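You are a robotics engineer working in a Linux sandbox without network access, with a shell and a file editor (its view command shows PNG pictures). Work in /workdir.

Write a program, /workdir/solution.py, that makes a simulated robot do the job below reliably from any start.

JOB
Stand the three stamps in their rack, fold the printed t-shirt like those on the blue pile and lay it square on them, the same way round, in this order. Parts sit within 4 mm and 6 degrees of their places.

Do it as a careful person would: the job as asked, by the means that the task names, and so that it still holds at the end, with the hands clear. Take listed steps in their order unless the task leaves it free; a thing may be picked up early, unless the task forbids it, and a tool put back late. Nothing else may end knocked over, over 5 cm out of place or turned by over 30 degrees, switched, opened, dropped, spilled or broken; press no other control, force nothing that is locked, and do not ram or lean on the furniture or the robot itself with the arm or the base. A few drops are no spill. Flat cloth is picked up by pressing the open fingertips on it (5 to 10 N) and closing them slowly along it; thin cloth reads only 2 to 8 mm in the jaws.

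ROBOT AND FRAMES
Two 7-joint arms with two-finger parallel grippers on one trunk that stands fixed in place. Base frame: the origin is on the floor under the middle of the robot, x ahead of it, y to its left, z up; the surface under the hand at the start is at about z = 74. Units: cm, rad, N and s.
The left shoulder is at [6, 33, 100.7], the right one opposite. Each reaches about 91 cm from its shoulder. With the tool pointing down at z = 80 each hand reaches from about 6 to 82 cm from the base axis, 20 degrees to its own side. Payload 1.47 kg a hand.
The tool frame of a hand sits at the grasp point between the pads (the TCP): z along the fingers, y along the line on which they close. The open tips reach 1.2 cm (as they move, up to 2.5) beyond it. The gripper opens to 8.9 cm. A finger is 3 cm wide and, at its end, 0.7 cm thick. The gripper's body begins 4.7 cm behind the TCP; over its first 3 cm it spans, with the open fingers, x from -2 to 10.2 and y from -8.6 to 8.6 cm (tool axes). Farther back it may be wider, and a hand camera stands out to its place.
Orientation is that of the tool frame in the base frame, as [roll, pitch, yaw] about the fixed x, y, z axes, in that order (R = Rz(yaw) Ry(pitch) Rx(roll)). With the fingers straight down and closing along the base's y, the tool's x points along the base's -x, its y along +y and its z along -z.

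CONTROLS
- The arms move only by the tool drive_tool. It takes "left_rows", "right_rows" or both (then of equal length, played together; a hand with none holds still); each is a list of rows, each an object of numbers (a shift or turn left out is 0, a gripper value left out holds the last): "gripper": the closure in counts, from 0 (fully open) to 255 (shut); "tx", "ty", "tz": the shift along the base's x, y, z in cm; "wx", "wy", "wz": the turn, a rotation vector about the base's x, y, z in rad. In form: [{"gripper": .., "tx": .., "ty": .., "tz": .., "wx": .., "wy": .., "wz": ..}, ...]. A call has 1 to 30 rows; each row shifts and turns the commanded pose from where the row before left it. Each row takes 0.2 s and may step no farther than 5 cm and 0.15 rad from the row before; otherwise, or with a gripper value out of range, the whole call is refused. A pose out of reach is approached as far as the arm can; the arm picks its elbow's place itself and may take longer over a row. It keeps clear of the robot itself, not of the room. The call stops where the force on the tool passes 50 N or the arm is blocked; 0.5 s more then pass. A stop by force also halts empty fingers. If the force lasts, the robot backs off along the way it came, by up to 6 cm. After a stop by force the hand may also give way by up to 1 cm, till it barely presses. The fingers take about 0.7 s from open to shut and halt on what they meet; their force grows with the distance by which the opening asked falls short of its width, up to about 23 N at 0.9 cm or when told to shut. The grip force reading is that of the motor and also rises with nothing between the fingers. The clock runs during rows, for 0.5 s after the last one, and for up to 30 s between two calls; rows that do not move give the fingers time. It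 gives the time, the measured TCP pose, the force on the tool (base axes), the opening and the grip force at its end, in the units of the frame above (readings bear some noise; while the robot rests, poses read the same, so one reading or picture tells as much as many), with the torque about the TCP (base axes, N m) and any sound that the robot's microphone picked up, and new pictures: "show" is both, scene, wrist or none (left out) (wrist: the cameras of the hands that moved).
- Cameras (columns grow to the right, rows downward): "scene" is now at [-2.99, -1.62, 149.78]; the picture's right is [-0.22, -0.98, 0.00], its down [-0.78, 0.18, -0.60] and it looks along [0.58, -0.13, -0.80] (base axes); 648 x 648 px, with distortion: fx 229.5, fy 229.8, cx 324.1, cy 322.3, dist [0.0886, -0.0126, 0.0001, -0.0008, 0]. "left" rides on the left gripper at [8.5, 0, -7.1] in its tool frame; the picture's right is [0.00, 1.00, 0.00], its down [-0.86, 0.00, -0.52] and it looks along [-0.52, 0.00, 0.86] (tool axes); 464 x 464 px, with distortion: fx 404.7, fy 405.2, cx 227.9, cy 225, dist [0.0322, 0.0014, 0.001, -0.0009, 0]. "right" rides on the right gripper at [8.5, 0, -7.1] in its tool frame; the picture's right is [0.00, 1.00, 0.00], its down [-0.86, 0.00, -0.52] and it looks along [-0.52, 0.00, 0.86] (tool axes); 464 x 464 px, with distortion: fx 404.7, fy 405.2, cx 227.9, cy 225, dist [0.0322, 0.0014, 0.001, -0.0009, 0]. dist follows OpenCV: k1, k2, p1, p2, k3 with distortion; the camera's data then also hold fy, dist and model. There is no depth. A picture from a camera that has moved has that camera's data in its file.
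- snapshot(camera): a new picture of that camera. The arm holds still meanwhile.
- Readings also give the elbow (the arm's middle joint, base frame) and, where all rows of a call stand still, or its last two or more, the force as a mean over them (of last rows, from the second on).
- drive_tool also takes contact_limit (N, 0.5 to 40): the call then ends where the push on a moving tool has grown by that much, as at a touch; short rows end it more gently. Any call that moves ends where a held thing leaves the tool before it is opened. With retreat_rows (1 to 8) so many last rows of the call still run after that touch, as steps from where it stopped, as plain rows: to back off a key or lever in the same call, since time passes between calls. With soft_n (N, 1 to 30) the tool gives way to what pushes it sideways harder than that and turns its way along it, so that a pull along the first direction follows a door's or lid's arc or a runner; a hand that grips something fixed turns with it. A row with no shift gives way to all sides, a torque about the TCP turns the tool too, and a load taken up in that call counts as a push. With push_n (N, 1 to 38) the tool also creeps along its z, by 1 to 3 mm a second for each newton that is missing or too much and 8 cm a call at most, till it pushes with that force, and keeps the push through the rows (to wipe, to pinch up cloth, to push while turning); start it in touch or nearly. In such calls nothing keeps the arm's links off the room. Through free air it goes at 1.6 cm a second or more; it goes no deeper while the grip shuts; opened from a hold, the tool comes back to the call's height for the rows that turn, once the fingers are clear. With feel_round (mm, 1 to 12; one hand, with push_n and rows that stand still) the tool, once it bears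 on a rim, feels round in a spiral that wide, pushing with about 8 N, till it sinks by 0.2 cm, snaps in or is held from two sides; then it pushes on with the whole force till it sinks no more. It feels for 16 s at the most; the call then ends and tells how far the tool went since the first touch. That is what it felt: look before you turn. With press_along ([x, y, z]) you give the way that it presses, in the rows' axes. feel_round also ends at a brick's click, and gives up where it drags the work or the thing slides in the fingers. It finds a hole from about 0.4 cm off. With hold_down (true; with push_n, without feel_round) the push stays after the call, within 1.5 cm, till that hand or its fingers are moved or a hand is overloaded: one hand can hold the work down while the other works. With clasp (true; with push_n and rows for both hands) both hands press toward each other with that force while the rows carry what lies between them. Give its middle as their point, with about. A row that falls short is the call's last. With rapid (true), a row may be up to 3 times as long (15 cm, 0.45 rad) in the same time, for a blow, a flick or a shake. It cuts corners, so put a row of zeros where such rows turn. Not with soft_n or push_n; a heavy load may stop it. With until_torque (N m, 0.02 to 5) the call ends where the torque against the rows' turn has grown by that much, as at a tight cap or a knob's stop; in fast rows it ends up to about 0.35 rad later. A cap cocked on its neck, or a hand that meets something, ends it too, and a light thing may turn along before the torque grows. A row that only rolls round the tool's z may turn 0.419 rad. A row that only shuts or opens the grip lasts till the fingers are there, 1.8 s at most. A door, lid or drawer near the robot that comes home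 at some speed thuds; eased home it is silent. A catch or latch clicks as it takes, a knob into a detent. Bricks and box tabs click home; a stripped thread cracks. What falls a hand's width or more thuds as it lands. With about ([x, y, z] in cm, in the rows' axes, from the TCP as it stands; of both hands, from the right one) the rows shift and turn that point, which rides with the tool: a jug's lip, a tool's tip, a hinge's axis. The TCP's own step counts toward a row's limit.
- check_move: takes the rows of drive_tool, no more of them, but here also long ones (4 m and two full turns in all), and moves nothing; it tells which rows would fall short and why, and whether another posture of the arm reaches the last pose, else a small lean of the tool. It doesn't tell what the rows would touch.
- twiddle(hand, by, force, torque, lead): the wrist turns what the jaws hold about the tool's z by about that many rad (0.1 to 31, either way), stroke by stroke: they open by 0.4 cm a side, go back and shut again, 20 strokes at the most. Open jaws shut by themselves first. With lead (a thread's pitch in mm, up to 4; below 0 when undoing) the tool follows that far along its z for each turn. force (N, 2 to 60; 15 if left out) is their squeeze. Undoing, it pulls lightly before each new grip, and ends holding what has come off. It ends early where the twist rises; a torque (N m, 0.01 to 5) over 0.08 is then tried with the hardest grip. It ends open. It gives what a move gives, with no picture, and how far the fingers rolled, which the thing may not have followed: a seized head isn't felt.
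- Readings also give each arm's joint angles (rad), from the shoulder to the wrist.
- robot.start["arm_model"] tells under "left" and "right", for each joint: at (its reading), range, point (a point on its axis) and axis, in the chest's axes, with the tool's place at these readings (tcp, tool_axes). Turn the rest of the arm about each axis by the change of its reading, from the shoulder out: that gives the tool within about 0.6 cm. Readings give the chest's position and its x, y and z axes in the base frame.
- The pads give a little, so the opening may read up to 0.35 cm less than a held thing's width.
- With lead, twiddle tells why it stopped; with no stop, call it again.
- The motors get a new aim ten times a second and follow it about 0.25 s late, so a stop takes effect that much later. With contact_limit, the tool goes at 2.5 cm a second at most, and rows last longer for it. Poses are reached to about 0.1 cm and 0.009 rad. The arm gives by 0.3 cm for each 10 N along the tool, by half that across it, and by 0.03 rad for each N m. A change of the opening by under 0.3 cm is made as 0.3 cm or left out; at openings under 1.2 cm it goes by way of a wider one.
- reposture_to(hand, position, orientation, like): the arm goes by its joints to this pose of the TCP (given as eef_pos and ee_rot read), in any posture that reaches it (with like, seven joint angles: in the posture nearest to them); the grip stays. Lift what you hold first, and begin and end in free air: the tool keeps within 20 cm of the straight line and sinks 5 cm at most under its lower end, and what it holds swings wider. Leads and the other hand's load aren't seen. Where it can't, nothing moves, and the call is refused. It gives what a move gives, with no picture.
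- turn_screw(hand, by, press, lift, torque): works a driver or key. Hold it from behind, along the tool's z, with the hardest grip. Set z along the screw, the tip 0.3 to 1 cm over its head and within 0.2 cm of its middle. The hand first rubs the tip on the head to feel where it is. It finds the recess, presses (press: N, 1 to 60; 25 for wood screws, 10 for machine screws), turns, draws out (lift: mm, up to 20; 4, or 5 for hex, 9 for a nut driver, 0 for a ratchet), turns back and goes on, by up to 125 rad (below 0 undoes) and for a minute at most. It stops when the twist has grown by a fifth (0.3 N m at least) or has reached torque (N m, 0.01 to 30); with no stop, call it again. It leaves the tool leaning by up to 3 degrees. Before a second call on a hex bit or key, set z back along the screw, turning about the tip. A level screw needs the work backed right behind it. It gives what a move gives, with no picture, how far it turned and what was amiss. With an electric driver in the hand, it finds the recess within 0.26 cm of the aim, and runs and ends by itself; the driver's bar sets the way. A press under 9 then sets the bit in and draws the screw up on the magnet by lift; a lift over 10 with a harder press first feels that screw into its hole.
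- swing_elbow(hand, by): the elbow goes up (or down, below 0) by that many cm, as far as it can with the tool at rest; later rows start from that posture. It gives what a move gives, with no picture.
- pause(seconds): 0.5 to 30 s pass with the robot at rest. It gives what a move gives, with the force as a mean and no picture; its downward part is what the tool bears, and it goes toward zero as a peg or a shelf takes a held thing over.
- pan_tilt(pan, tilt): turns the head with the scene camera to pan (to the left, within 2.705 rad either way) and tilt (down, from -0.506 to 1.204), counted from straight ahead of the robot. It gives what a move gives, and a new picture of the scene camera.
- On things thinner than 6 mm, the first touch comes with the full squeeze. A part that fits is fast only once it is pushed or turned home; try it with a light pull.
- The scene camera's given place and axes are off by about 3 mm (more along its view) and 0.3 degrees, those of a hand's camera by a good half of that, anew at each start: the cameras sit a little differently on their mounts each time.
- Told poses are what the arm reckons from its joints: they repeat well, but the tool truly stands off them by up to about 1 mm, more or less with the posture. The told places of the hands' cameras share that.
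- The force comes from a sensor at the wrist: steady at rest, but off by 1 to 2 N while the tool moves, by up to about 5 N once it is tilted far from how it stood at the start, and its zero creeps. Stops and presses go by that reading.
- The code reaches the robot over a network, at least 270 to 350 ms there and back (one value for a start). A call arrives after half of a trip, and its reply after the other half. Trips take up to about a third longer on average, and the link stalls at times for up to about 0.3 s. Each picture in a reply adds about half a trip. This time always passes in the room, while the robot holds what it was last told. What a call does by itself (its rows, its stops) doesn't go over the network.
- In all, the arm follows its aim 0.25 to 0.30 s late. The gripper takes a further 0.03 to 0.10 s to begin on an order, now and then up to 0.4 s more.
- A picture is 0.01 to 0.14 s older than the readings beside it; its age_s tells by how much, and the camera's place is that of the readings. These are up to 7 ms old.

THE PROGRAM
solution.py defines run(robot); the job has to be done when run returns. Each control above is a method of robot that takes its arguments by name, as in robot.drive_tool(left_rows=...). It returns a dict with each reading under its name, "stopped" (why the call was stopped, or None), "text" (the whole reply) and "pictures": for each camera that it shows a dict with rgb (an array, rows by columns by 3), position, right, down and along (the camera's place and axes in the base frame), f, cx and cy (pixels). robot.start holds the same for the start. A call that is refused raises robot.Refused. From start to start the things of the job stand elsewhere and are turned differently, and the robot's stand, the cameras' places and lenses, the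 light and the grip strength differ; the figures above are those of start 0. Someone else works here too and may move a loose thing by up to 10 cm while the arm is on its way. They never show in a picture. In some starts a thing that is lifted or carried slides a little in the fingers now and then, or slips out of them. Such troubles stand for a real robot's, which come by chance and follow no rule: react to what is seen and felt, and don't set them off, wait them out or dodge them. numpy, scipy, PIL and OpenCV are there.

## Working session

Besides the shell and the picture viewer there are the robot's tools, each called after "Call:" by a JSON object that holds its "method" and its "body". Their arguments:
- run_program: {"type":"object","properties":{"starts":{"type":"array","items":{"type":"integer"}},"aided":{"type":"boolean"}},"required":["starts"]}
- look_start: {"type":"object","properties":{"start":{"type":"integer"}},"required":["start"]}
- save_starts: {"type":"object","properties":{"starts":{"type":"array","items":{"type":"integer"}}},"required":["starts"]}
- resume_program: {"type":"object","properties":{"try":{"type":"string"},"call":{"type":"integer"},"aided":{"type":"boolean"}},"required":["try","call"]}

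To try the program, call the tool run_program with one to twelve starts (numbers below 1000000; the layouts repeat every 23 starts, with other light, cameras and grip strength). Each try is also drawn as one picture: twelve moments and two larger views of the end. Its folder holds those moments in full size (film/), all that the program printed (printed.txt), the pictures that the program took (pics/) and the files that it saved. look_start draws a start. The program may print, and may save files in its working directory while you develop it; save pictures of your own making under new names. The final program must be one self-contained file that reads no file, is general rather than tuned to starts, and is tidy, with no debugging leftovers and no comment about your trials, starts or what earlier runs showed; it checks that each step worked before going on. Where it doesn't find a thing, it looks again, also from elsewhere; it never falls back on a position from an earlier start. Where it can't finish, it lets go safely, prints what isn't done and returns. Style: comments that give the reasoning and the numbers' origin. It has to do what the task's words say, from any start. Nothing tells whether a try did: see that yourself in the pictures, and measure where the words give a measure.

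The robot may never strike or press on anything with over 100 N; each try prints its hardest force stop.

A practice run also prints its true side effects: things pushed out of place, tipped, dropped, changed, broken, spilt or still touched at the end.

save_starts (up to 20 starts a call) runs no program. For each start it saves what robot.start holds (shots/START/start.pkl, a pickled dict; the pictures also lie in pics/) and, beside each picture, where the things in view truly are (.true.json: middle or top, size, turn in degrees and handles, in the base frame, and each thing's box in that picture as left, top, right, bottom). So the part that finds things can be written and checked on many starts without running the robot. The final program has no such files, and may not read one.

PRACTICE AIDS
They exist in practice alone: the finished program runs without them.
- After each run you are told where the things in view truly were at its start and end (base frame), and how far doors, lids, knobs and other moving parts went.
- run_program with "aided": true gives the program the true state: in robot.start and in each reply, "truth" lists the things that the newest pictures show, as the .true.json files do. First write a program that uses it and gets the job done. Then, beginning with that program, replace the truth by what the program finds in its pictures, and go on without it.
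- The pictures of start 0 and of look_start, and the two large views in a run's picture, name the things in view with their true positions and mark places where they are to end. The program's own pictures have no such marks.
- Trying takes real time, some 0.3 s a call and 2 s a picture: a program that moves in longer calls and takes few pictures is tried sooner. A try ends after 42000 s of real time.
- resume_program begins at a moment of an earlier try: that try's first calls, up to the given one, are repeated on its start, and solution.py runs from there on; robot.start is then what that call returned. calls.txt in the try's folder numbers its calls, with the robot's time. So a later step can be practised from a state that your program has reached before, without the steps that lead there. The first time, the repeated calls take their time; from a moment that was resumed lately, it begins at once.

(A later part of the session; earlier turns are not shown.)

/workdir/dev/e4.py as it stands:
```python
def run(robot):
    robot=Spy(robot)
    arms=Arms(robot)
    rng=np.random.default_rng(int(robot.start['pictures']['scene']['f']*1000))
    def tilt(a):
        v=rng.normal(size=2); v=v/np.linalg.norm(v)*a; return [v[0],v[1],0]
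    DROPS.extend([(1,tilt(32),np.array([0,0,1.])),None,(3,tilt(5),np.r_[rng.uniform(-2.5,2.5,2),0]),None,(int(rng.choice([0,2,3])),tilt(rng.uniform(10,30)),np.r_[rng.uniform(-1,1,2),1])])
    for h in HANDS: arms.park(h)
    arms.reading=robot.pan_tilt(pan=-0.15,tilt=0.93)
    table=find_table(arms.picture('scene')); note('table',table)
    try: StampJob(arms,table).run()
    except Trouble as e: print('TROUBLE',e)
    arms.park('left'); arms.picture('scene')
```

```bash
cd /workdir/dev; ls -la; wc -l p1_base.py p2_stamps.py p3_see.py p4_fold.py harness.py e4.py e5.py; cat p1_base.py
```

```text
total 3092
drwxr-xr-x 2 agent agent    4096 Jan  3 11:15 .
drwxr-xr-x 7 agent agent    4096 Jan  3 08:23 ..
-rw-r--r-- 1 agent agent 1868464 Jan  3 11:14 a.png
-rw-r--r-- 1 agent agent  489062 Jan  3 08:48 b.png
-rw-r--r-- 1 agent agent  561215 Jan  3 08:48 c.png
-rw-r--r-- 1 agent agent    1215 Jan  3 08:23 e1.py
-rw-r--r-- 1 agent agent     962 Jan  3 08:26 e2.py
-rw-r--r-- 1 agent agent     545 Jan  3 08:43 e3.py
-rw-r--r-- 1 agent agent     694 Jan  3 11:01 e4.py
-rw-r--r-- 1 agent agent    1888 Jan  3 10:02 e5.py
-rw-r--r-- 1 agent agent    1205 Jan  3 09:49 e6.py
-rw-r--r-- 1 agent agent     977 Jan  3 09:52 e7.py
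-rw-r--r-- 1 agent agent    1321 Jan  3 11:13 ev.py
-rw-r--r-- 1 agent agent    2059 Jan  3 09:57 g1.py
-rw-r--r-- 1 agent agent    3048 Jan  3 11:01 harness.py
-rw-r--r-- 1 agent agent    1718 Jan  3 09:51 layouts.pkl
-rw-r--r-- 1 agent agent    5753 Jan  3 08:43 lib0.py
-rw-r--r-- 1 agent agent     800 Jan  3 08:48 m1.py
-rw-r--r-- 1 agent agent    2344 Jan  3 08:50 m2.py
-rw-r--r-- 1 agent agent    2919 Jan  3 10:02 mock.py
-rw-r--r-- 1 agent agent   17744 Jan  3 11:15 p1_base.py
-rw-r--r-- 1 agent agent   28792 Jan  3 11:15 p2_stamps.py
-rw-r--r-- 1 agent agent    3747 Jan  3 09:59 p3_see.py
-rw-r--r-- 1 agent agent   18767 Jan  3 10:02 p4_fold.py
-rw-r--r-- 1 agent agent    9955 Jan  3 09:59 p4_old.py
-rw-r--r-- 1 agent agent    1469 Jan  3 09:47 sh2.py
-rw-r--r-- 1 agent agent     941 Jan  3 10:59 sh3.py
-rw-r--r-- 1 agent agent    1157 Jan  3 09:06 sheet.py
-rw-r--r-- 1 agent agent     890 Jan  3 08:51 t1.py
-rw-r--r-- 1 agent agent     470 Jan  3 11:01 t10.py
-rw-r--r-- 1 agent agent    1429 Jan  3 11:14 t11.py
-rw-r--r-- 1 agent agent    1182 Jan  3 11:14 t12.py
-rw-r--r-- 1 agent agent    1104 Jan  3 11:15 t13.py
-rw-r--r-- 1 agent agent    1817 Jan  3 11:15 t14.py
-rw-r--r-- 1 agent agent    1111 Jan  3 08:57 t2.py
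-rw-r--r-- 1 agent agent    1829 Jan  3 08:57 t3.py
-rw-r--r-- 1 agent agent    1450 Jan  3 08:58 t4.py
-rw-r--r-- 1 agent agent     885 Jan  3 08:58 t5.py
-rw-r--r-- 1 agent agent     777 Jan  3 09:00 t6.py
-rw-r--r-- 1 agent agent     504 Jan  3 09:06 t7.py
-rw-r--r-- 1 agent agent    1166 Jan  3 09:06 t8.py
-rw-r--r-- 1 agent agent    1180 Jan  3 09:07 t9.py
-rw-r--r-- 1 agent agent    1865 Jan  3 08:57 util.py
  404 p1_base.py
  543 p2_stamps.py
   82 p3_see.py
  336 p4_fold.py
   53 harness.py
   13 e4.py
   34 e5.py
 1465 total
"""Stand three stamps in their rack, then fold the t-shirt and lay it on its pile.

Lengths are in cm, angles in degrees and forces in N, all in the robot's base frame.
"""
from collections import namedtuple
from functools import cached_property
from itertools import product

import cv2
import numpy as np
from scipy import ndimage
from scipy.spatial import cKDTree
from scipy.spatial.transform import Rotation

# ------------------------------------------------------------------------------ robot

HANDS = ("left", "right")
TABLE = 74.0
TABLE_WIDTH = 140.0
SHOULDER = {"left": np.array([6, 33, 100.7]), "right": np.array([6, -33, 100.7])}
MIRROR = {"left": -1, "right": 1}  # the arms' joints count in mirrored senses
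FULL_OPENING = 8.9
CAMERA_ON_TOOL = np.array([8.5, 0, -7.1])
CAMERA_SLANT = 31.0  # between a hand camera's view and the fingers

# From the arm model: the wrist's middle lies 24.7 cm behind the TCP and 7.6 cm off the
# tool's axis, and upper arm and forearm add up to 64.9 cm, of which 2 are kept in hand.
WRIST_BEHIND, WRIST_ASIDE, MAX_STRETCH = 24.7, 7.6, 62.9

# High and to the side, where a hand hides nothing on the table from the head camera.
PARKED = {"left": ((36, 36, 116), 90), "right": ((36, -48, 116), -90)}


class Trouble(Exception):
    """A step failed and could not be put right."""


# One corner of a hand's path. The hand gets there in rows of at most `step` cm, while its
# fingers go to `opening` (None: they stay).
Waypoint = namedtuple("Waypoint", "pos rot opening step", defaults=(None, 4.5))


def spin(vector):
    """The rotation matrix of a rotation vector."""
    return Rotation.from_rotvec(vector, degrees=True).as_matrix()


def wrap(angle, period=360):
    """The angle of least size that equals `angle` up to whole periods."""
    return (angle + period / 2) % period - period / 2


def bearing(vector):
    return np.degrees(np.arctan2(vector[1], vector[0]))


def tool(yaw, lean=0.0):
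    """Fingers down, the camera looking towards `yaw`; `lean` swings the tips that way."""
    return spin([0, 0, yaw]) @ spin([0, -lean, 0]) @ np.diag([-1.0, 1.0, -1.0])


def tip_length(opening):
    """How far the tips reach beyond the TCP (the fingers swing on links as they shut)."""
    return np.interp(opening, [0, 4.4, 7.0, FULL_OPENING], [2.4, 2.35, 1.75, 1.2])


def tips_at(point, rot, opening=0.0, step=4.5):
    """The waypoint that brings the middle between the fingertips to `point`."""
    return Waypoint(np.asarray(point) - tip_length(opening) * rot[:, 2], rot, opening, step)


def raised(way, height, step=4.5):
    return way._replace(pos=way.pos + np.array([0, 0, height]), step=step)


def stretch(hand, way):
    """The least distance from shoulder to wrist that a pose needs."""
    arm = way.pos - WRIST_BEHIND * way.rot[:, 2] - SHOULDER[hand]
    along = arm @ way.rot[:, 2]
    return np.hypot(along, np.linalg.norm(arm - along * way.rot[:, 2]) - WRIST_ASIDE)


def drawn_in(hand, way):
    """A waypoint in free air, moved level towards the shoulder until it is in easy reach."""
    inward = (SHOULDER[hand] - way.pos) * (1, 1, 0)
    excess = max(0.0, stretch(hand, way) - MAX_STRETCH + 1)
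    return way._replace(pos=way.pos + 1.2 * excess * inward / np.linalg.norm(inward))


def wrist_roll(hand, way):
    """The last joint's angle with the elbow up. It ends at 175 either way, which is where
    the hand camera faces the shoulder."""
    yaw = bearing(way.rot[:, 1]) - 90
    return wrap(MIRROR[hand] * (bearing(way.pos - SHOULDER[hand]) - yaw) - 180)


class Place(namedtuple("Place", "x y z yaw")):
    """Where a thing stands: the origin of its own axes and its turn about the vertical."""

    @property
    def pos(self):
        return np.array(self[:3], float)

    def to_base(self, points):
        return np.asarray(points, float) @ spin([0, 0, self.yaw]).T + self.pos

    def to_own(self, points):
        return (np.asarray(points, float) - self.pos) @ spin([0, 0, self.yaw])

    def shifted(self, by):
        return Place(*(self.pos + by), self.yaw)


class Arms:
    """Moves the hands through waypoints and keeps the latest readings."""

    def __init__(self, robot):
        self.robot = robot
        self.reading = robot.start
        self.table_colour = {name: Picture(data).table_colour()
                             for name, data in robot.start["pictures"].items()}

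    def pose(self, hand):
        rot = Rotation.from_euler("xyz", self.reading[hand + "_ee_rot"]).as_matrix()
        return Waypoint(np.array(self.reading[hand + "_eef_pos"]), rot)

    def opening(self, hand):
        return self.reading[hand + "_gripper_width"]

    def picture(self, camera):
        """The picture that came with the last move if it is unused, else a new one."""
        data = self.reading.get("pictures", {}).pop(camera, None)
        if data is None:
            data = self.robot.snapshot(camera=camera)["pictures"][camera]
        picture = Picture(data, self.table_colour[camera])
        if camera in HANDS:
            picture.hide_fingers(self.pose(camera), self.opening(camera))
        return picture

    def rows(self, paths, split=True):
        """Rows that take each hand from where it is through its path, all in step."""
        rows = {hand + "_rows": [] for hand in paths}
        at = {hand: self.pose(hand) for hand in paths}
        for ways in zip(*paths.values()):
            legs, count = {}, 1
            for hand, way in zip(paths, ways):
                shift = way.pos - at[hand].pos
                turn = Rotation.from_matrix(way.rot @ at[hand].rot.T).as_rotvec()
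                legs[hand], at[hand] = np.r_[shift, turn], way
                if split:  # a row may turn by 0.15 rad at most
                    need = max(np.linalg.norm(shift) / way.step, np.linalg.norm(turn) / 0.14)
                    count = max(count, int(np.ceil(need)))
            for hand, way in zip(paths, ways):
                row = dict(zip(("tx", "ty", "tz", "wx", "wy", "wz"),
                               (legs[hand] / count).tolist()))
                if way.opening is not None:
                    row["gripper"] = int(round(255 * (1 - way.opening / FULL_OPENING)))
                rows[hand + "_rows"] += [row] * count
        return rows

    def can_follow(self, paths):
        reply = self.robot.check_move(**self.rows(paths, split=False))
        return "would fall short" not in reply["text"]

    def follow(self, paths, show=None, **options):
        """Drive along {hand: [waypoints]}. False if something stopped the move."""
        rows = self.rows(paths)
        count = len(next(iter(rows.values())))
        for first in range(0, count, 30):
            if show and first + 30 >= count:
                options["show"] = show
            part = {name: some[first:first + 30] for name, some in rows.items()}
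            self.reading = self.robot.drive_tool(**part, **options)
            if self.reading["stopped"]:
                return False
        return True

    def move(self, hand, *ways, **options):
        return self.follow({hand: ways}, **options)

    def is_at(self, hand, way, within=0.6):
        now = self.pose(hand)
        turn = Rotation.from_matrix(way.rot @ now.rot.T).magnitude()
        return np.linalg.norm(way.pos - now.pos) < within and turn < 0.05

    def set_fingers(self, hands, opening, **options):
        self.follow({hand: [self.pose(hand)._replace(opening=opening)] * 2 for hand in hands},
                    **options)

    def open_wide(self, hand):
        """Wide open, the fingers hide least from the hand's camera."""
        if self.opening(hand) < FULL_OPENING - 0.5:
            self.set_fingers([hand], FULL_OPENING)

    def swing(self, hand, way):
        """Go through free air by the joints, to the posture with the elbow up. That keeps
        the elbows off the wall and off each other, and the joints away from their ends.
        False if the pose is not reached."""
        like = [np.radians(MIRROR[hand] * bearing(way.pos - SHOULDER[hand])),
                0.3, 0.0, 1.7, 0.0, 1.2, np.radians(wrist_roll(hand, way))]
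        try:
            self.reading = self.robot.reposture_to(
                hand=hand, position=[float(value) for value in way.pos],
                orientation=Rotation.from_matrix(way.rot).as_euler("xyz").tolist(),
                like=[float(angle) for angle in like])
        except self.robot.Refused:
            if not self.can_follow({hand: [way]}):
                return False
            self.move(hand, way)
        if way.opening is not None and abs(way.opening - self.opening(hand)) > 0.3:
            self.set_fingers([hand], way.opening)
        return self.is_at(hand, way)

    def rise(self, hands, height):
        """Lift the hands to `height` over the table, where they are lower."""
        lacks = {hand: TABLE + height - self.pose(hand).pos[2] for hand in hands}
        paths = {hand: [raised(self.pose(hand), min(lack, 5)),
                        drawn_in(hand, raised(self.pose(hand), lack))]
                 for hand, lack in lacks.items() if lack > 1}
        if paths:
            self.follow(paths)

    def travel(self, hand, way):
        """A swing may sag by 5 cm, so it starts from a height where that hits nothing."""
        self.rise([hand], 16)
        if not self.swing(hand, way):
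            raise Trouble(f"the {hand} hand cannot get to {np.round(way.pos)}")

    def park(self, hand):
        pos, yaw = PARKED[hand]
        way = Waypoint(np.array(pos, float), tool(yaw))
        if not self.is_at(hand, way):
            self.travel(hand, way)

    def look_down(self, hand, point, distance, yaw):
        """A hand picture of `point` from `distance` away: from straight above if the arm
        gets there, else from as little aslant towards the shoulder as it needs."""
        outward = bearing(point - SHOULDER[hand])
        for slant in range(0, 50, 5):
            tilt = spin(spin([0, 0, outward]) @ [0, -slant, 0])
            rot = tilt @ tool(yaw, -CAMERA_SLANT)
            way = Waypoint(point + distance * tilt[:, 2] - rot @ CAMERA_ON_TOOL, rot)
            if stretch(hand, way) < MAX_STRETCH - 1:
                break
        self.travel(hand, way)
        return self.picture(hand)


# ---------------------------------------------------------------------------- pictures

def box_corners(half_x, half_y, low, high):
    return np.array(list(product((-half_x, half_x), (-half_y, half_y), (low, high))), float)


def fill_hull(image, pixels, value=1):
    """Paint the convex hull of some points, to a sixteenth of a pixel."""
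    hull = cv2.convexHull(np.round(np.clip(pixels, -5000, 5000) * 16).astype(np.int32))
    cv2.fillConvexPoly(image, hull, value, shift=4)


def sample(image, pixels):
    """The image's values at (column, row) positions; 0 outside it."""
    return ndimage.map_coordinates(image, [pixels[..., 1], pixels[..., 0]], order=1)


class Picture:
    """A camera picture with its geometry.

    Colours are log ratios, taken against the bare table's in the same camera, so that
    neither shade nor colour cast matters. Against the table, wood is redder (red over green)
    by 0.2 to 0.3 and the cloth bluer (blue over red) by 0.75; the limits lie halfway.
    """

    def __init__(self, data, table_colour=(0.0, 0.0)):
        self.origin = np.array(data["position"], float)
        self.axes = np.array([data["right"], data["down"], data["along"]], float)
        self.focal = np.array([data["f"], data.get("fy", data["f"])])
        self.centre = np.array([data["cx"], data["cy"]])
        self.distortion = data.get("dist", np.zeros(5))
        rgb = np.asarray(data["rgb"], np.float32)
        self.light = np.log(rgb.mean(axis=2) + 4)
        red, green, blue = cv2.split(np.log(cv2.GaussianBlur(rgb, (0, 0), 0.8) + 4))
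        self.redness = red - green - table_colour[0]
        self.blueness = blue - red - table_colour[1]
        self.clear = np.ones(self.light.shape, np.float32)  # 0 where a finger is in the way

    def project(self, points):
        local = (np.asarray(points, float) - self.origin) @ self.axes.T
        depth = np.maximum(local[..., 2], 0.1)
        # The lens model bends back far outside the picture, so stop short of that.
        x, y = (np.clip(local[..., axis] / depth, -1.6, 1.6) for axis in (0, 1))
        k1, k2, p1, p2, k3 = self.distortion
        r2 = x * x + y * y
        gain = 1 + r2 * (k1 + r2 * (k2 + r2 * k3))
        bent = np.stack([x * gain + 2 * p1 * x * y + p2 * (r2 + 2 * x * x),
                         y * gain + 2 * p2 * x * y + p1 * (r2 + 2 * y * y)], axis=-1)
        return bent * self.focal + self.centre

    def onto_level(self, points, z):
        """Where the lines of sight through `points` meet the level z."""
        rays = np.asarray(points, float) - self.origin
        return self.origin + rays * (z - self.origin[2]) / rays[..., 2:]

    def hide_fingers(self, pose, opening):
        """Mask each finger: 3 cm wide, 0.7 cm thick at its tip, thicker towards its links."""
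        tip, inner = tip_length(opening), opening / 2 - 0.1
        sections = ((tip + 0.1, 1.4, 1.0), (tip - 1.2, 1.7, 1.6), (tip - 6.5, 2.0, 4.5))
        for side in (-1, 1):
            corners = [(x, side * y, z) for z, half, thick in sections
                       for x in (-half, half) for y in (inner, inner + thick)]
            fill_hull(self.clear, self.project(corners @ pose.rot.T + pose.pos), 0)

    @cached_property
    def slopes(self):
        """Slopes (across, down) of lightness and redness. The broad slopes are taken off,
        because shadows have soft edges and things sharp ones."""
        return [[ndimage.gaussian_filter(image, 1.1, order=order)
                 - ndimage.gaussian_filter(image, 4.0, order=order) for order in ((0, 1), (1, 0))]
                for image in (self.light, 2 * self.redness)]

    def edge_strength(self, pixels, along):
        """From 0 to 1, for edges in the directions `along`. It levels off at steps of more
        than about a fifth, so that no single strong edge rules a fit."""
        power = sum((sample(across, pixels) * along[:, 1] - sample(down, pixels) * along[:, 0]) ** 2
                    for across, down in self.slopes)
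        return power ** 0.75 / (power ** 0.75 + 0.045 ** 1.5)

    def table_colour(self):
        """Most of what is bright within the arms' reach is bare table."""
        plan = Plan(self, (65, -10, TABLE), 40, 1)
        light = plan.of(self.light)
        bright = plan.seen & (light > np.percentile(light[plan.seen], 90) - 0.3)
        return [np.median(plan.of(colour)[bright]) for colour in (self.redness, self.blueness)]


class Plan:
    """A picture redrawn as seen from above: a square of the level through `middle`, reaching
    `radius` to each side, with `scale` cells per cm. Columns run along x, rows along y."""

    def __init__(self, picture, middle, radius, scale):
        self.picture, self.scale = picture, scale
        self.corner = np.asarray(middle, float) - (radius, radius, 0)
        cells = np.arange(int(2 * radius * scale) + 1)
        self.points = self.to_base(np.stack(np.meshgrid(cells, cells), axis=-1))
        self.pixels = picture.project(self.points)
        self.seen = self.of(picture.clear) > 0.99

    def of(self, image):
        return sample(image, self.pixels)

    def to_base(self, cells):
        flat = np.asarray(cells, float) / self.scale
        return self.corner + np.concatenate([flat, np.zeros_like(flat[..., :1])], axis=-1)

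    def to_cells(self, points):
        """The cells behind `points`, as the camera sees them."""
        level = self.picture.onto_level(points, self.corner[2])
        return (level - self.corner)[..., :2] * self.scale

    def bare(self):
        """The table's own colour."""
        red, blue = (ndimage.median_filter(self.of(colour), 3)
                     for colour in (self.picture.redness, self.picture.blueness))
        return self.seen & (np.abs(red) < 0.05) & (np.abs(blue + 0.02) < 0.09)

    def wood(self):
        return self.seen & (self.of(self.picture.redness) > 0.12)

    def cloth(self):
        return self.seen & (self.of(self.picture.blueness) > 0.36)

    def silhouette(self, place, shape):
        """The cells hidden by a thing. Its shape is a list of convex parts, given by corners."""
        image = np.zeros(self.seen.shape, np.uint8)
        for corners in shape:
            fill_hull(image, self.to_cells(place.to_base(corners)))
        return image > 0

    def grown(self, mask, by):
        """The mask widened by `by` cm all round."""
        return ndimage.distance_transform_edt(~mask) <= by * self.scale


class Table(namedtuple("Table", "front right left")):
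    """The table's edges: x of the front one, y of the two sides."""

    def holds(self, points):
        x, y = points[..., 0], points[..., 1]
        return (x > self.front) & (y > self.right) & (y < self.left)


def find_table(picture):
    plan = Plan(picture, (60, -15, TABLE), 100, 2)
    labels, _ = ndimage.label(ndimage.binary_opening(plan.bare(), iterations=2))
    ahead = labels[np.linalg.norm(plan.points[..., :2] - (60, -15), axis=-1) < 45]
    if not ahead.any():
        return None
    x, y, _ = plan.points[labels == np.bincount(ahead[ahead > 0]).argmax()].T
    # The top's front face has the same colour; seen from the head it adds about 1.3 cm.
    front = np.percentile(x[np.abs(y + 15) < 40], 0.3) + 1.3
    # The walls have much the table's colour. Only the front right corner shows against the
    # floor, so the left edge goes by the table's width.
    right = y[(x > front) & (x < front + 8)].min()
    return Table(front, right, right + TABLE_WIDTH)
```

```bash
cd /workdir/dev; sed -n 1,420p p2_stamps.py
```

```text
# ----------------------------------------------------------------------- seeing stamps

# Sizes as close hand pictures show them, as boxes (half x, half y, bottom, top) in each
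# thing's own axes, whose origin is the middle of its underside.
STAMP_BLOCK = (2.3, 2.0, 0.0, 1.6)
STAMP_HANDLE = (1.0, 1.4, 1.6, 4.6)
STAMP_SHAPE = [box_corners(*STAMP_BLOCK), box_corners(*STAMP_HANDLE)]
# Its edges (half x, half y, height, corner): the block's are rounded by about 1.5 mm and the
# handle's by 4 mm, so they show a little inside the boxes.
STAMP_RINGS = ((2.25, 1.95, 0.03, 0.25), (2.26, 1.96, 1.55, 0.25), (0.92, 1.32, 4.45, 0.45))
RACK = (3.3, 9.6, 0.0, 2.0)
RACK_SHAPE = [box_corners(*RACK)]
POCKET = (2.4, 2.1, 0.0, 1.0)  # so a stamp has 1 mm of play on each side
POCKET_FLOORS = ((0, -6.2, 1.0), (0, 0, 1.0), (0, 6.2, 1.0))
RIM = TABLE + RACK[3]


def pockets_of(rack):
    return [Place(*floor, rack.yaw) for floor in rack.to_base(POCKET_FLOORS)]


def fallen_shape(turn, tilt):
    """A stamp that has fallen over, with its handle pointing along the place's x."""
    block, handle = ((corners - (0, 0, STAMP_BLOCK[3])) @ spin([0, 0, turn]) @ spin([0, -tilt, 0])
                     for corners in STAMP_SHAPE)
    return [corners - (0, 0, block[:, 2].min()) for corners in (block, handle)]


def match_outline(plan, evidence, shape, near, within, turns=180):
    """Search turns and places up to `within` from `near` for where a wooden thing's outline
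    fits best. `evidence` is 1 on wood, -1 off it and 0 where that is not known. Gives the
    place and the share of the thing's area that agrees, less any wood just around it."""
    best = (None, -1.0)
    allowed = np.linalg.norm(plan.points[..., :2] - near[:2], axis=-1) <= within
    centre = np.round((near - plan.corner)[:2] * plan.scale).astype(int)
    for yaw in range(0, turns, 5):
        inside = plan.silhouette(Place(*plan.to_base(centre)[:2], near[2], yaw), shape)
        around = plan.grown(inside, 1.0)
        left, top, width, height = cv2.boundingRect(around.astype(np.uint8))
        window = np.s_[top:top + height, left:left + width]
        anchor = (int(centre[0] - left), int(centre[1] - top))
        agrees, spills = (cv2.filter2D(image, -1, mask[window].astype(np.float32), anchor=anchor,
                                       borderType=cv2.BORDER_CONSTANT)
                          for image, mask in ((evidence, inside),
                                              (np.maximum(evidence, 0), around & ~inside)))
        score = np.where(allowed, (agrees - spills) / inside.sum(), -1)
        cell = np.unravel_index(score.argmax(), score.shape)
        if score[cell] > best[1]:
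            best = (Place(*plan.points[cell][:2], near[2], yaw), score[cell])
    return best


def evidence_of(mask, plan, table):
    """The floor is wooden too, so nothing is known where it is the background."""
    known = plan.seen & table.holds(plan.picture.onto_level(plan.points, TABLE))
    return (known * (2.0 * mask - 1)).astype(np.float32)


def wood_or_rubber(plan):
    """A fallen stamp may show its face: blue like the cloth, but small and next to wood."""
    wood, blue = plan.wood(), plan.seen & (plan.of(plan.picture.blueness) > 0.2)
    shirt = plan.grown(~plan.grown(plan.seen & ~blue, 2.5) & blue, 4)
    rubber = blue & ~shirt & plan.grown(wood, 4)
    return wood | ~plan.grown(~plan.grown(wood | rubber, 0.6), 0.6) & plan.grown(rubber, 1.5)


def ring(half_x, half_y, z, trim):
    """Edge marks every 1.5 mm along a level rectangle's sides, leaving out `trim` at each
    corner. A mark is two points close together, which give its place and direction."""
    marks = []
    for side in (-1, 1):
        marks += [[(side * half_x, y, z), (side * half_x, y + 0.05, z)]
                  for y in np.arange(trim - half_y, half_y - trim, 0.15)]
        marks += [[(x, side * half_y, z), (x + 0.05, side * half_y, z)]
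                  for x in np.arange(trim - half_x, half_x - trim, 0.15)]
    return np.array(marks)


def hidden_by(picture, points, place, box, margin):
    """Which points have the box, grown by `margin`, between them and the camera."""
    eye = place.to_own(picture.origin)
    rays = place.to_own(points) - eye
    corners = box_corners(*box)
    hits = (np.stack([corners[0] - margin, corners[-1] + margin])[:, None] - eye) / (rays + 1e-9)
    enters, leaves = hits.min(axis=0).max(axis=1), hits.max(axis=0).min(axis=1)
    return (enters < leaves) & (enters < 1)


def stamp_marks(picture, stamp):
    """The stamp's edges that the camera sees."""
    marks = stamp.to_base(np.concatenate([ring(*sizes) for sizes in STAMP_RINGS]))
    return marks[~hidden_by(picture, marks[:, 0], stamp, STAMP_BLOCK, -0.07)
                 & ~hidden_by(picture, marks[:, 0], stamp, STAMP_HANDLE, -0.2)]


def rack_marks(picture, rack, stamps=()):
    """The rack's edges that the camera sees: its top and foot, the pockets' rims and floors."""
    marks = rack.to_base(np.concatenate([ring(*RACK[:2], z, 0.15) for z in RACK[2:]]))
    marks = [marks[~hidden_by(picture, marks[:, 0], rack, RACK, -0.01)]]
    for pocket in pockets_of(rack):
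        floor, rim = (pocket.to_base(ring(*POCKET[:2], z, 0.15)) for z in POCKET[2:])
        at_rim = pocket.to_own(picture.onto_level(floor[:, 0], rim[0, 0, 2]))
        marks += [rim, floor[(np.abs(at_rim[:, :2]) < POCKET[:2]).all(axis=1)]]
    marks = np.concatenate(marks)
    for stamp, box in product(stamps, (STAMP_BLOCK, STAMP_HANDLE)):
        marks = marks[~hidden_by(picture, marks[:, 0], stamp, box, 0.25)]
    return marks


def fit_edges(picture, place, marks, slack, turn_slack=0.0):
    """Shift a thing by up to `slack` and turn it by up to `turn_slack` until its edge marks lie
    on the picture's edges. Gives the new place and the edges' mean strength there (0 to 1)."""
    marks = marks[sample(picture.clear, picture.project(marks[:, 0])) > 0.99]
    if len(marks) < 20:
        return place, 0.0
    along = np.diff(picture.project(marks), axis=1)[:, 0]
    along /= np.linalg.norm(along, axis=1, keepdims=True)
    own = place.to_own(marks[:, 0])
    # A first grid of 1.5 pixels cannot step over an edge; two finer ones follow.
    step = 1.5 * np.linalg.norm(place.pos - picture.origin) / picture.focal[0]
    turn_step = np.degrees(step / np.abs(own[:, :2]).max())
    counts = int(np.ceil(slack / step)), int(np.ceil(turn_slack / turn_step))
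    for _ in range(3):
        shifts, turns = (size * np.arange(-count, count + 1)
                         for size, count in zip((step, turn_step), counts))
        shifts = np.array(list(product(shifts, shifts, [0])))
        trials = []
        for turn in turns:
            turned = place._replace(yaw=place.yaw + turn)
            pixels = picture.project(turned.to_base(own) + shifts[:, None])
            strengths = picture.edge_strength(pixels, along).mean(axis=1)
            trials.append((strengths.max(), turned.shifted(shifts[strengths.argmax()])))
        strength, place = max(trials)
        step, turn_step, counts = step / 3, turn_step / 3, (2, 2 if turn_slack else 0)
    return place, strength


def fit_stamp(picture, stamp, slack, turn_slack=0.0):
    return fit_edges(picture, stamp, stamp_marks(picture, stamp), slack, turn_slack)


def spot_rack(picture, table, near, within):
    """The rack's rough place, or None."""
    plan = Plan(picture, (*near[:2], RIM), within + 14, 2 if within > 20 else 4)
    rack, score = match_outline(plan, evidence_of(plan.wood(), plan, table), RACK_SHAPE,
                                np.array([*near[:2], TABLE]), within)
    return rack if score > 0.45 else None


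def spot_loose_stamps(picture, table, rack, seated):
    """Rough places of stamp-sized pieces of wood outside the rack, the clearest first."""
    plan = Plan(picture, (60, 0, RIM), 65, 3)
    light = plan.of(picture.light)
    # The shirts' print is as red as wood, but much lighter than a stamp (0.9 under the table).
    wood = evidence_of(wood_or_rubber(plan), plan, table) > 0
    wood &= ndimage.gaussian_filter(light, 1) < np.median(light[plan.bare()]) - 0.45
    wood &= ~plan.grown(plan.silhouette(rack, RACK_SHAPE), 1.0)
    for pocket in seated:
        wood &= ~plan.grown(plan.silhouette(pocket, STAMP_SHAPE), 1.0)
    # Jars stand along the wall, beyond any reach with the fingers down.
    wood &= np.min([np.linalg.norm((plan.points - shoulder)[..., :2], axis=-1)
                    for shoulder in SHOULDER.values()], axis=0) < 84
    depth = ndimage.gaussian_filter(ndimage.distance_transform_edt(wood) / plan.scale, 1.0)
    spots = []
    while depth.max() > 1.1 and len(spots) < 5:  # a whole stamp is 2 cm deep
        spots.append(plan.points[np.unravel_index(depth.argmax(), depth.shape)])
        depth[np.linalg.norm(plan.points - spots[-1], axis=-1) < 3.8] = 0
    return spots


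def spot_stamp(picture, table, rack, near):
    """The place of the stamp at about `near` (None if there is none) and whether it stands."""
    plan, near = Plan(picture, (*near[:2], RIM), 10, 8), np.array([*near[:2], TABLE])
    evidence = evidence_of(wood_or_rubber(plan), plan, table)
    evidence *= ~plan.grown(plan.silhouette(rack, RACK_SHAPE), 0.3)
    stamp, outline = match_outline(plan, evidence, STAMP_SHAPE, near, 3.0)
    stamp, edges = max((fit_stamp(picture, stamp._replace(yaw=stamp.yaw + turn), 0.3, 6)
                        for turn in (0, 90)), key=lambda fit: fit[1])
    note('spot_stamp', stamp, outline, edges)  #DEV
    if outline > 0.4 and edges > 0.56:  # edges score 0.62 or more standing, 0.5 or less fallen
        return stamp, True
    # It rests on one of the block's sides, or on an edge of the block and one of the handle.
    stamp, outline = max((match_outline(plan, evidence, fallen_shape(*lie), near, 3.0, 360)
                          for lie in ((0, 90), (0, 115), (90, 102))), key=lambda fit: fit[1])
    note('fallen', stamp, outline)  #DEV
    return (stamp if outline > 0.35 else None), False


def spot_change(before, after):
    """The middle of a stamp-sized change on the rack between two (picture, rack) pairs, or None.
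    Both were taken from the same place over the rack, so the hand's shadow cancels."""
    grid = np.stack(np.meshgrid(np.arange(-7, 7, 0.2), np.arange(-13, 13, 0.2), [3.0]), -1)[:, :, 0]
    change, seen = 0, 1
    for sign, (picture, rack) in zip((-1, 1), (before, after)):
        pixels = picture.project(rack.to_base(grid))
        change += sign * sample(picture.light, pixels)
        seen *= sample(picture.clear, pixels) > 0.99
    changed = seen * (np.abs(change - np.median(change)) > 0.15)
    share = ndimage.gaussian_filter(changed.astype(float), 7)  # 1.4 cm
    share *= (np.abs(grid[..., :2]) < np.add(RACK[:2], 1)).all(axis=-1)
    middle = after[1].to_base(grid[np.unravel_index(share.argmax(), share.shape)])
    note('on rack', share.max(), middle)  #DEV
    return middle if share.max() > 0.3 else None


def holds_stamp(picture, pocket):
    """A seated stamp shows its handle's top; the grain of an empty floor scores half that."""
    top = pocket.to_base(ring(*STAMP_RINGS[-1]))
    strength = fit_edges(picture, pocket, top, 0.1)[1]
    note('handle', strength)  #DEV
    return strength > 0.34


# ---------------------------------------------------------------------- placing stamps

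class StampJob:
    """Puts the stamps into the rack with the left hand, on whose side they stand."""

    HAND = "left"
    CARRY = 7.6  # a carried stamp's height: 2 cm over the handles of those in the rack

    def __init__(self, arms, table):
        self.arms, self.table = arms, table
        self.rack = None
        self.filled = []  # indices of the pockets that hold a stamp
        self.tidy_view = None  # a picture of the rack with nothing but those on it, and its place

    @property
    def seated(self):
        return [pockets_of(self.rack)[index] for index in self.filled]

    def run(self):
        """Each round looks at how things stand, and then does one thing about it."""
        in_vain = 0
        for _ in range(14):  # a stamp that drops may take three more rounds
            stray = self.inspect_rack()
            if len(self.filled) == 3:
                return
            if stray is not None and self.take_off_rack(stray):
                continue
            stamp, stands = self.find_stamp()
            if stands:
                self.transfer(stamp)
            elif stamp is not None:
                self.stand_up(stamp)
            elif (in_vain := in_vain + 1) == 2:
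                break
        raise Trouble(f"only {len(self.filled)} of the stamps are in the rack")

    def overviews(self):
        """Pictures to search in: first the head's, then the hand's from several places."""
        self.arms.park(self.HAND)
        yield self.arms.picture("scene")
        for back, right in ((22, 35), (22, 55), (22, 18), (40, 35)):
            point = np.array([self.table.front + back, self.table.left - right, TABLE])
            yield self.look_at(point, 45)

    def look_at(self, point, distance, across=None):
        """`across` is the yaw of a thing whose y axis should run across the picture."""
        yaw = bearing(point - SHOULDER[self.HAND]) + 125  # keeps the wrist off its ends
        if across is not None:
            yaw += wrap(across - yaw, 180)
        return self.arms.look_down(self.HAND, point, distance, yaw)

    def rack_guesses(self):
        if self.rack is not None:
            yield self.rack
        for picture in self.overviews():
            rack = spot_rack(picture, self.table, (60, 15), 50)
            if rack is not None:
                yield rack

    def inspect_rack(self):
        """Measure the rack from close above and check the stamps that were put in it. Gives the
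        spot where one has dropped onto it, or None."""
        self.arms.open_wide(self.HAND)
        for guess in self.rack_guesses():
            picture = self.look_at(guess.pos, 30, across=guess.yaw)
            rack = spot_rack(picture, self.table, guess, 3.0)
            if rack is None:
                continue
            rack = rack._replace(yaw=guess.yaw + wrap(rack.yaw - guess.yaw, 180))
            stamps = [pockets_of(rack)[index] for index in self.filled]
            rack, fit = fit_edges(picture, rack, rack_marks(picture, rack, stamps), 0.7, 4)
            note('rack', rack, fit)  #DEV
            if fit > 0.4:
                self.rack = rack
                if self.tidy_view is None:
                    self.filled = list(range(3))
                sure = [index for index, pocket in zip(self.filled, self.seated)
                        if holds_stamp(picture, pocket)]
                if self.tidy_view is None or len(sure) > self.tidy_view[2]:
                    self.tidy_view = picture, rack, len(sure)
                self.filled = sure
                return spot_change(self.tidy_view[:2], (picture, rack))
        raise Trouble("the rack was not found")

    def find_stamp(self):
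        for overview in self.overviews():
            for spot in spot_loose_stamps(overview, self.table, self.rack, self.seated):
                stamp, stands = spot_stamp(self.look_at(spot, 27), self.table, self.rack, spot)
                if stamp is not None:
                    return stamp, stands
        return None, False

    @staticmethod
    def grip_on(stamp, turn, lean):
        """The hand's pose on a stamp's handle, the lowest corner of the tips 5 mm over the
        block. The fingers shut along the stamp's y at a `turn` of 0 or 180, else along x."""
        rot = tool(stamp.yaw + turn, lean)
        tips = 0.5 + 1.2 * abs(np.sin(np.radians(lean))) + STAMP_BLOCK[3]
        middle = stamp.pos + (0, 0, tips + 1.1 * np.cos(np.radians(lean)))
        return Waypoint(middle - (tip_length(0) - 1.1) * rot[:, 2], rot)

    def choose_grip(self, stamp, pocket):
        """The grip that reaches both stamp and pocket with the least lean and turning. A far
        place is reached by leaning, and the stamp stays upright if both leans are the same."""
        options = []
        for turn, flip, lean in product(range(0, 360, 90), (0, 180), (0, -12, 12, -22, 20, -35)):
            ends = (self.grip_on(stamp, turn, lean), self.grip_on(pocket, turn + flip, lean))
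            rolls = [wrist_roll(self.HAND, way) for way in ends]
            need = max(stretch(self.HAND, raised(way, height))
                       for way in ends for height in (0, self.CARRY))
            if need < MAX_STRETCH and max(np.abs(rolls)) < 150:
                cost = 5 * abs(lean) + abs(rolls[0] - rolls[1]) + 0.3 * max(np.abs(rolls))
                options.append((cost, turn, flip, lean))
        if not options:
            raise Trouble("a stamp or its pocket is out of reach")
        return min(options)[1:]

    def transfer(self, stamp):
        """One go at bringing a stamp to a pocket. The caller looks at what came of it."""
        # The farthest pocket first: a leaning hand then has no stamp beneath it.
        index = max((index for index in range(3) if index not in self.filled), key=lambda index:
                    np.linalg.norm(pockets_of(self.rack)[index].pos - SHOULDER[self.HAND]))
        turn, flip, lean = self.choose_grip(stamp, pockets_of(self.rack)[index])
        note('grip', index, turn, flip, lean)  #DEV
        handle = 2 * STAMP_HANDLE[1 if turn % 180 == 0 else 0]
        held = self.pick(stamp, turn, lean, handle)
        if held and self.insert(held, index, turn + flip, lean):
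            self.filled.append(index)
        elif held and held.is_held():
            self.set_down(self.grip_on(stamp, turn, lean))
        self.let_go()

    def let_go(self):
        opening = min(self.arms.opening(self.HAND) + 1.4, FULL_OPENING)
        now = self.arms.pose(self.HAND)._replace(opening=opening)
        self.arms.move(self.HAND, now, now, now, raised(now, 4, step=2), raised(now, 12))

    def seize(self, grip):
        """Come down on a fallen stamp with the fingers wide. True if they shut on something."""
        arms = self.arms
        arms.travel(self.HAND, drawn_in(self.HAND, raised(grip, 12)._replace(opening=7.5)))
        arms.move(self.HAND, raised(grip, 6), grip, contact_limit=4)
        arms.move(self.HAND, *[arms.pose(self.HAND)._replace(opening=width)
                               for width in (6, 5, 4, 3, 0, 0)], show="wrist")
        note('seize', arms.opening(self.HAND))  #DEV
        return 1.5 < arms.opening(self.HAND) < 2 * RACK[0] - 0.5

    def stand_up(self, stamp):
        """Take a fallen stamp by the sides of its block and tip it back by 80 degrees, from
        where it settles on its face. The camera lets the hand lean 25 degrees to its side."""
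        middle = stamp.to_base((0, 0, 2.1))
        grip, tipped = (Waypoint(middle - 1.2 * rot[:, 2], rot)
                        for rot in (tool(stamp.yaw + 180, lean) for lean in (25, -55)))
        if abs(wrist_roll(self.HAND, grip)) > 140 or stretch(self.HAND, grip) > MAX_STRETCH:
            # The hand cannot get there, so this go only turns the stamp by a quarter.
            grip = Waypoint(middle + (0, 0, 1.2), tool(stamp.yaw))
            if abs(wrist_roll(self.HAND, grip)) > 90:
                grip = grip._replace(rot=tool(stamp.yaw + 180))
            tipped = grip._replace(
                rot=spin([0, 0, -90 * np.sign(wrist_roll(self.HAND, grip))]) @ grip.rot)
        if self.seize(grip):
            self.set_down(tipped)
        self.let_go()

    def take_off_rack(self, spot):
        """Bring a stamp that has dropped onto the rack back to the table, however it lies. The
        fingers shut across the rack, clear of the stamps in it. False if they catch nothing."""
        grip = min((tips_at((*spot[:2], RIM + 0.3 + abs(lean) / 50), tool(self.rack.yaw + turn, lean))
                    for turn, lean in product((-90, 90), (0, -15, 15, -30))),
                   key=lambda way: (max(stretch(self.HAND, way), MAX_STRETCH),
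                                    abs(wrist_roll(self.HAND, way)) > 90))._replace(opening=None)
        caught = self.seize(grip)
        if caught:
            self.set_down(raised(grip, TABLE - RIM))
        self.let_go()
        return caught

    def pick(self, stamp, turn, lean, handle):
        """Shut the fingers on the handle. Gives the held stamp, or None if it is not there."""
        arms, opening = self.arms, handle + 1.8
        arms.travel(self.HAND, drawn_in(self.HAND, raised(self.grip_on(stamp, turn, lean), 11)))
        above = raised(self.grip_on(stamp, turn, lean), self.CARRY, step=1.5)
        arms.move(self.HAND, above._replace(opening=opening), above, show="wrist")
        # The rack will be seen from this same height, so the camera's own error cancels.
        stamp, fit = fit_stamp(arms.picture(self.HAND), stamp, 0.6, 4)
        note('pick', stamp, fit)  #DEV
        if fit < 0.42:
            return None
        grip = self.grip_on(stamp, turn, lean)
        if not arms.move(self.HAND, raised(grip, 3.5), grip, contact_limit=5, show="wrist"):
            return None
        # Someone may have moved it meanwhile.
        if fit_stamp(arms.picture(self.HAND), stamp, 0.2)[1] < 0.35:
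            return None
        arms.move(self.HAND, *[arms.pose(self.HAND)._replace(opening=width)
                               for width in (handle + 0.6, handle - 0.2, 0, 0)], show="wrist")
        if abs(arms.opening(self.HAND) - handle) > 0.35:
            return None
        # Shutting has moved the stamp to the middle between the fingers, and only that way.
        picture, across = arms.picture(self.HAND), grip.rot[:, 1]
        centred, _ = fit_stamp(picture, stamp, 0.5)
        held = HeldStamp(arms, self.HAND, picture,
                         stamp.shifted((centred.pos - stamp.pos) @ across * across))
        note('held', held.offset, (centred.pos - stamp.pos) @ grip.rot, _)  #DEV
        return held
```

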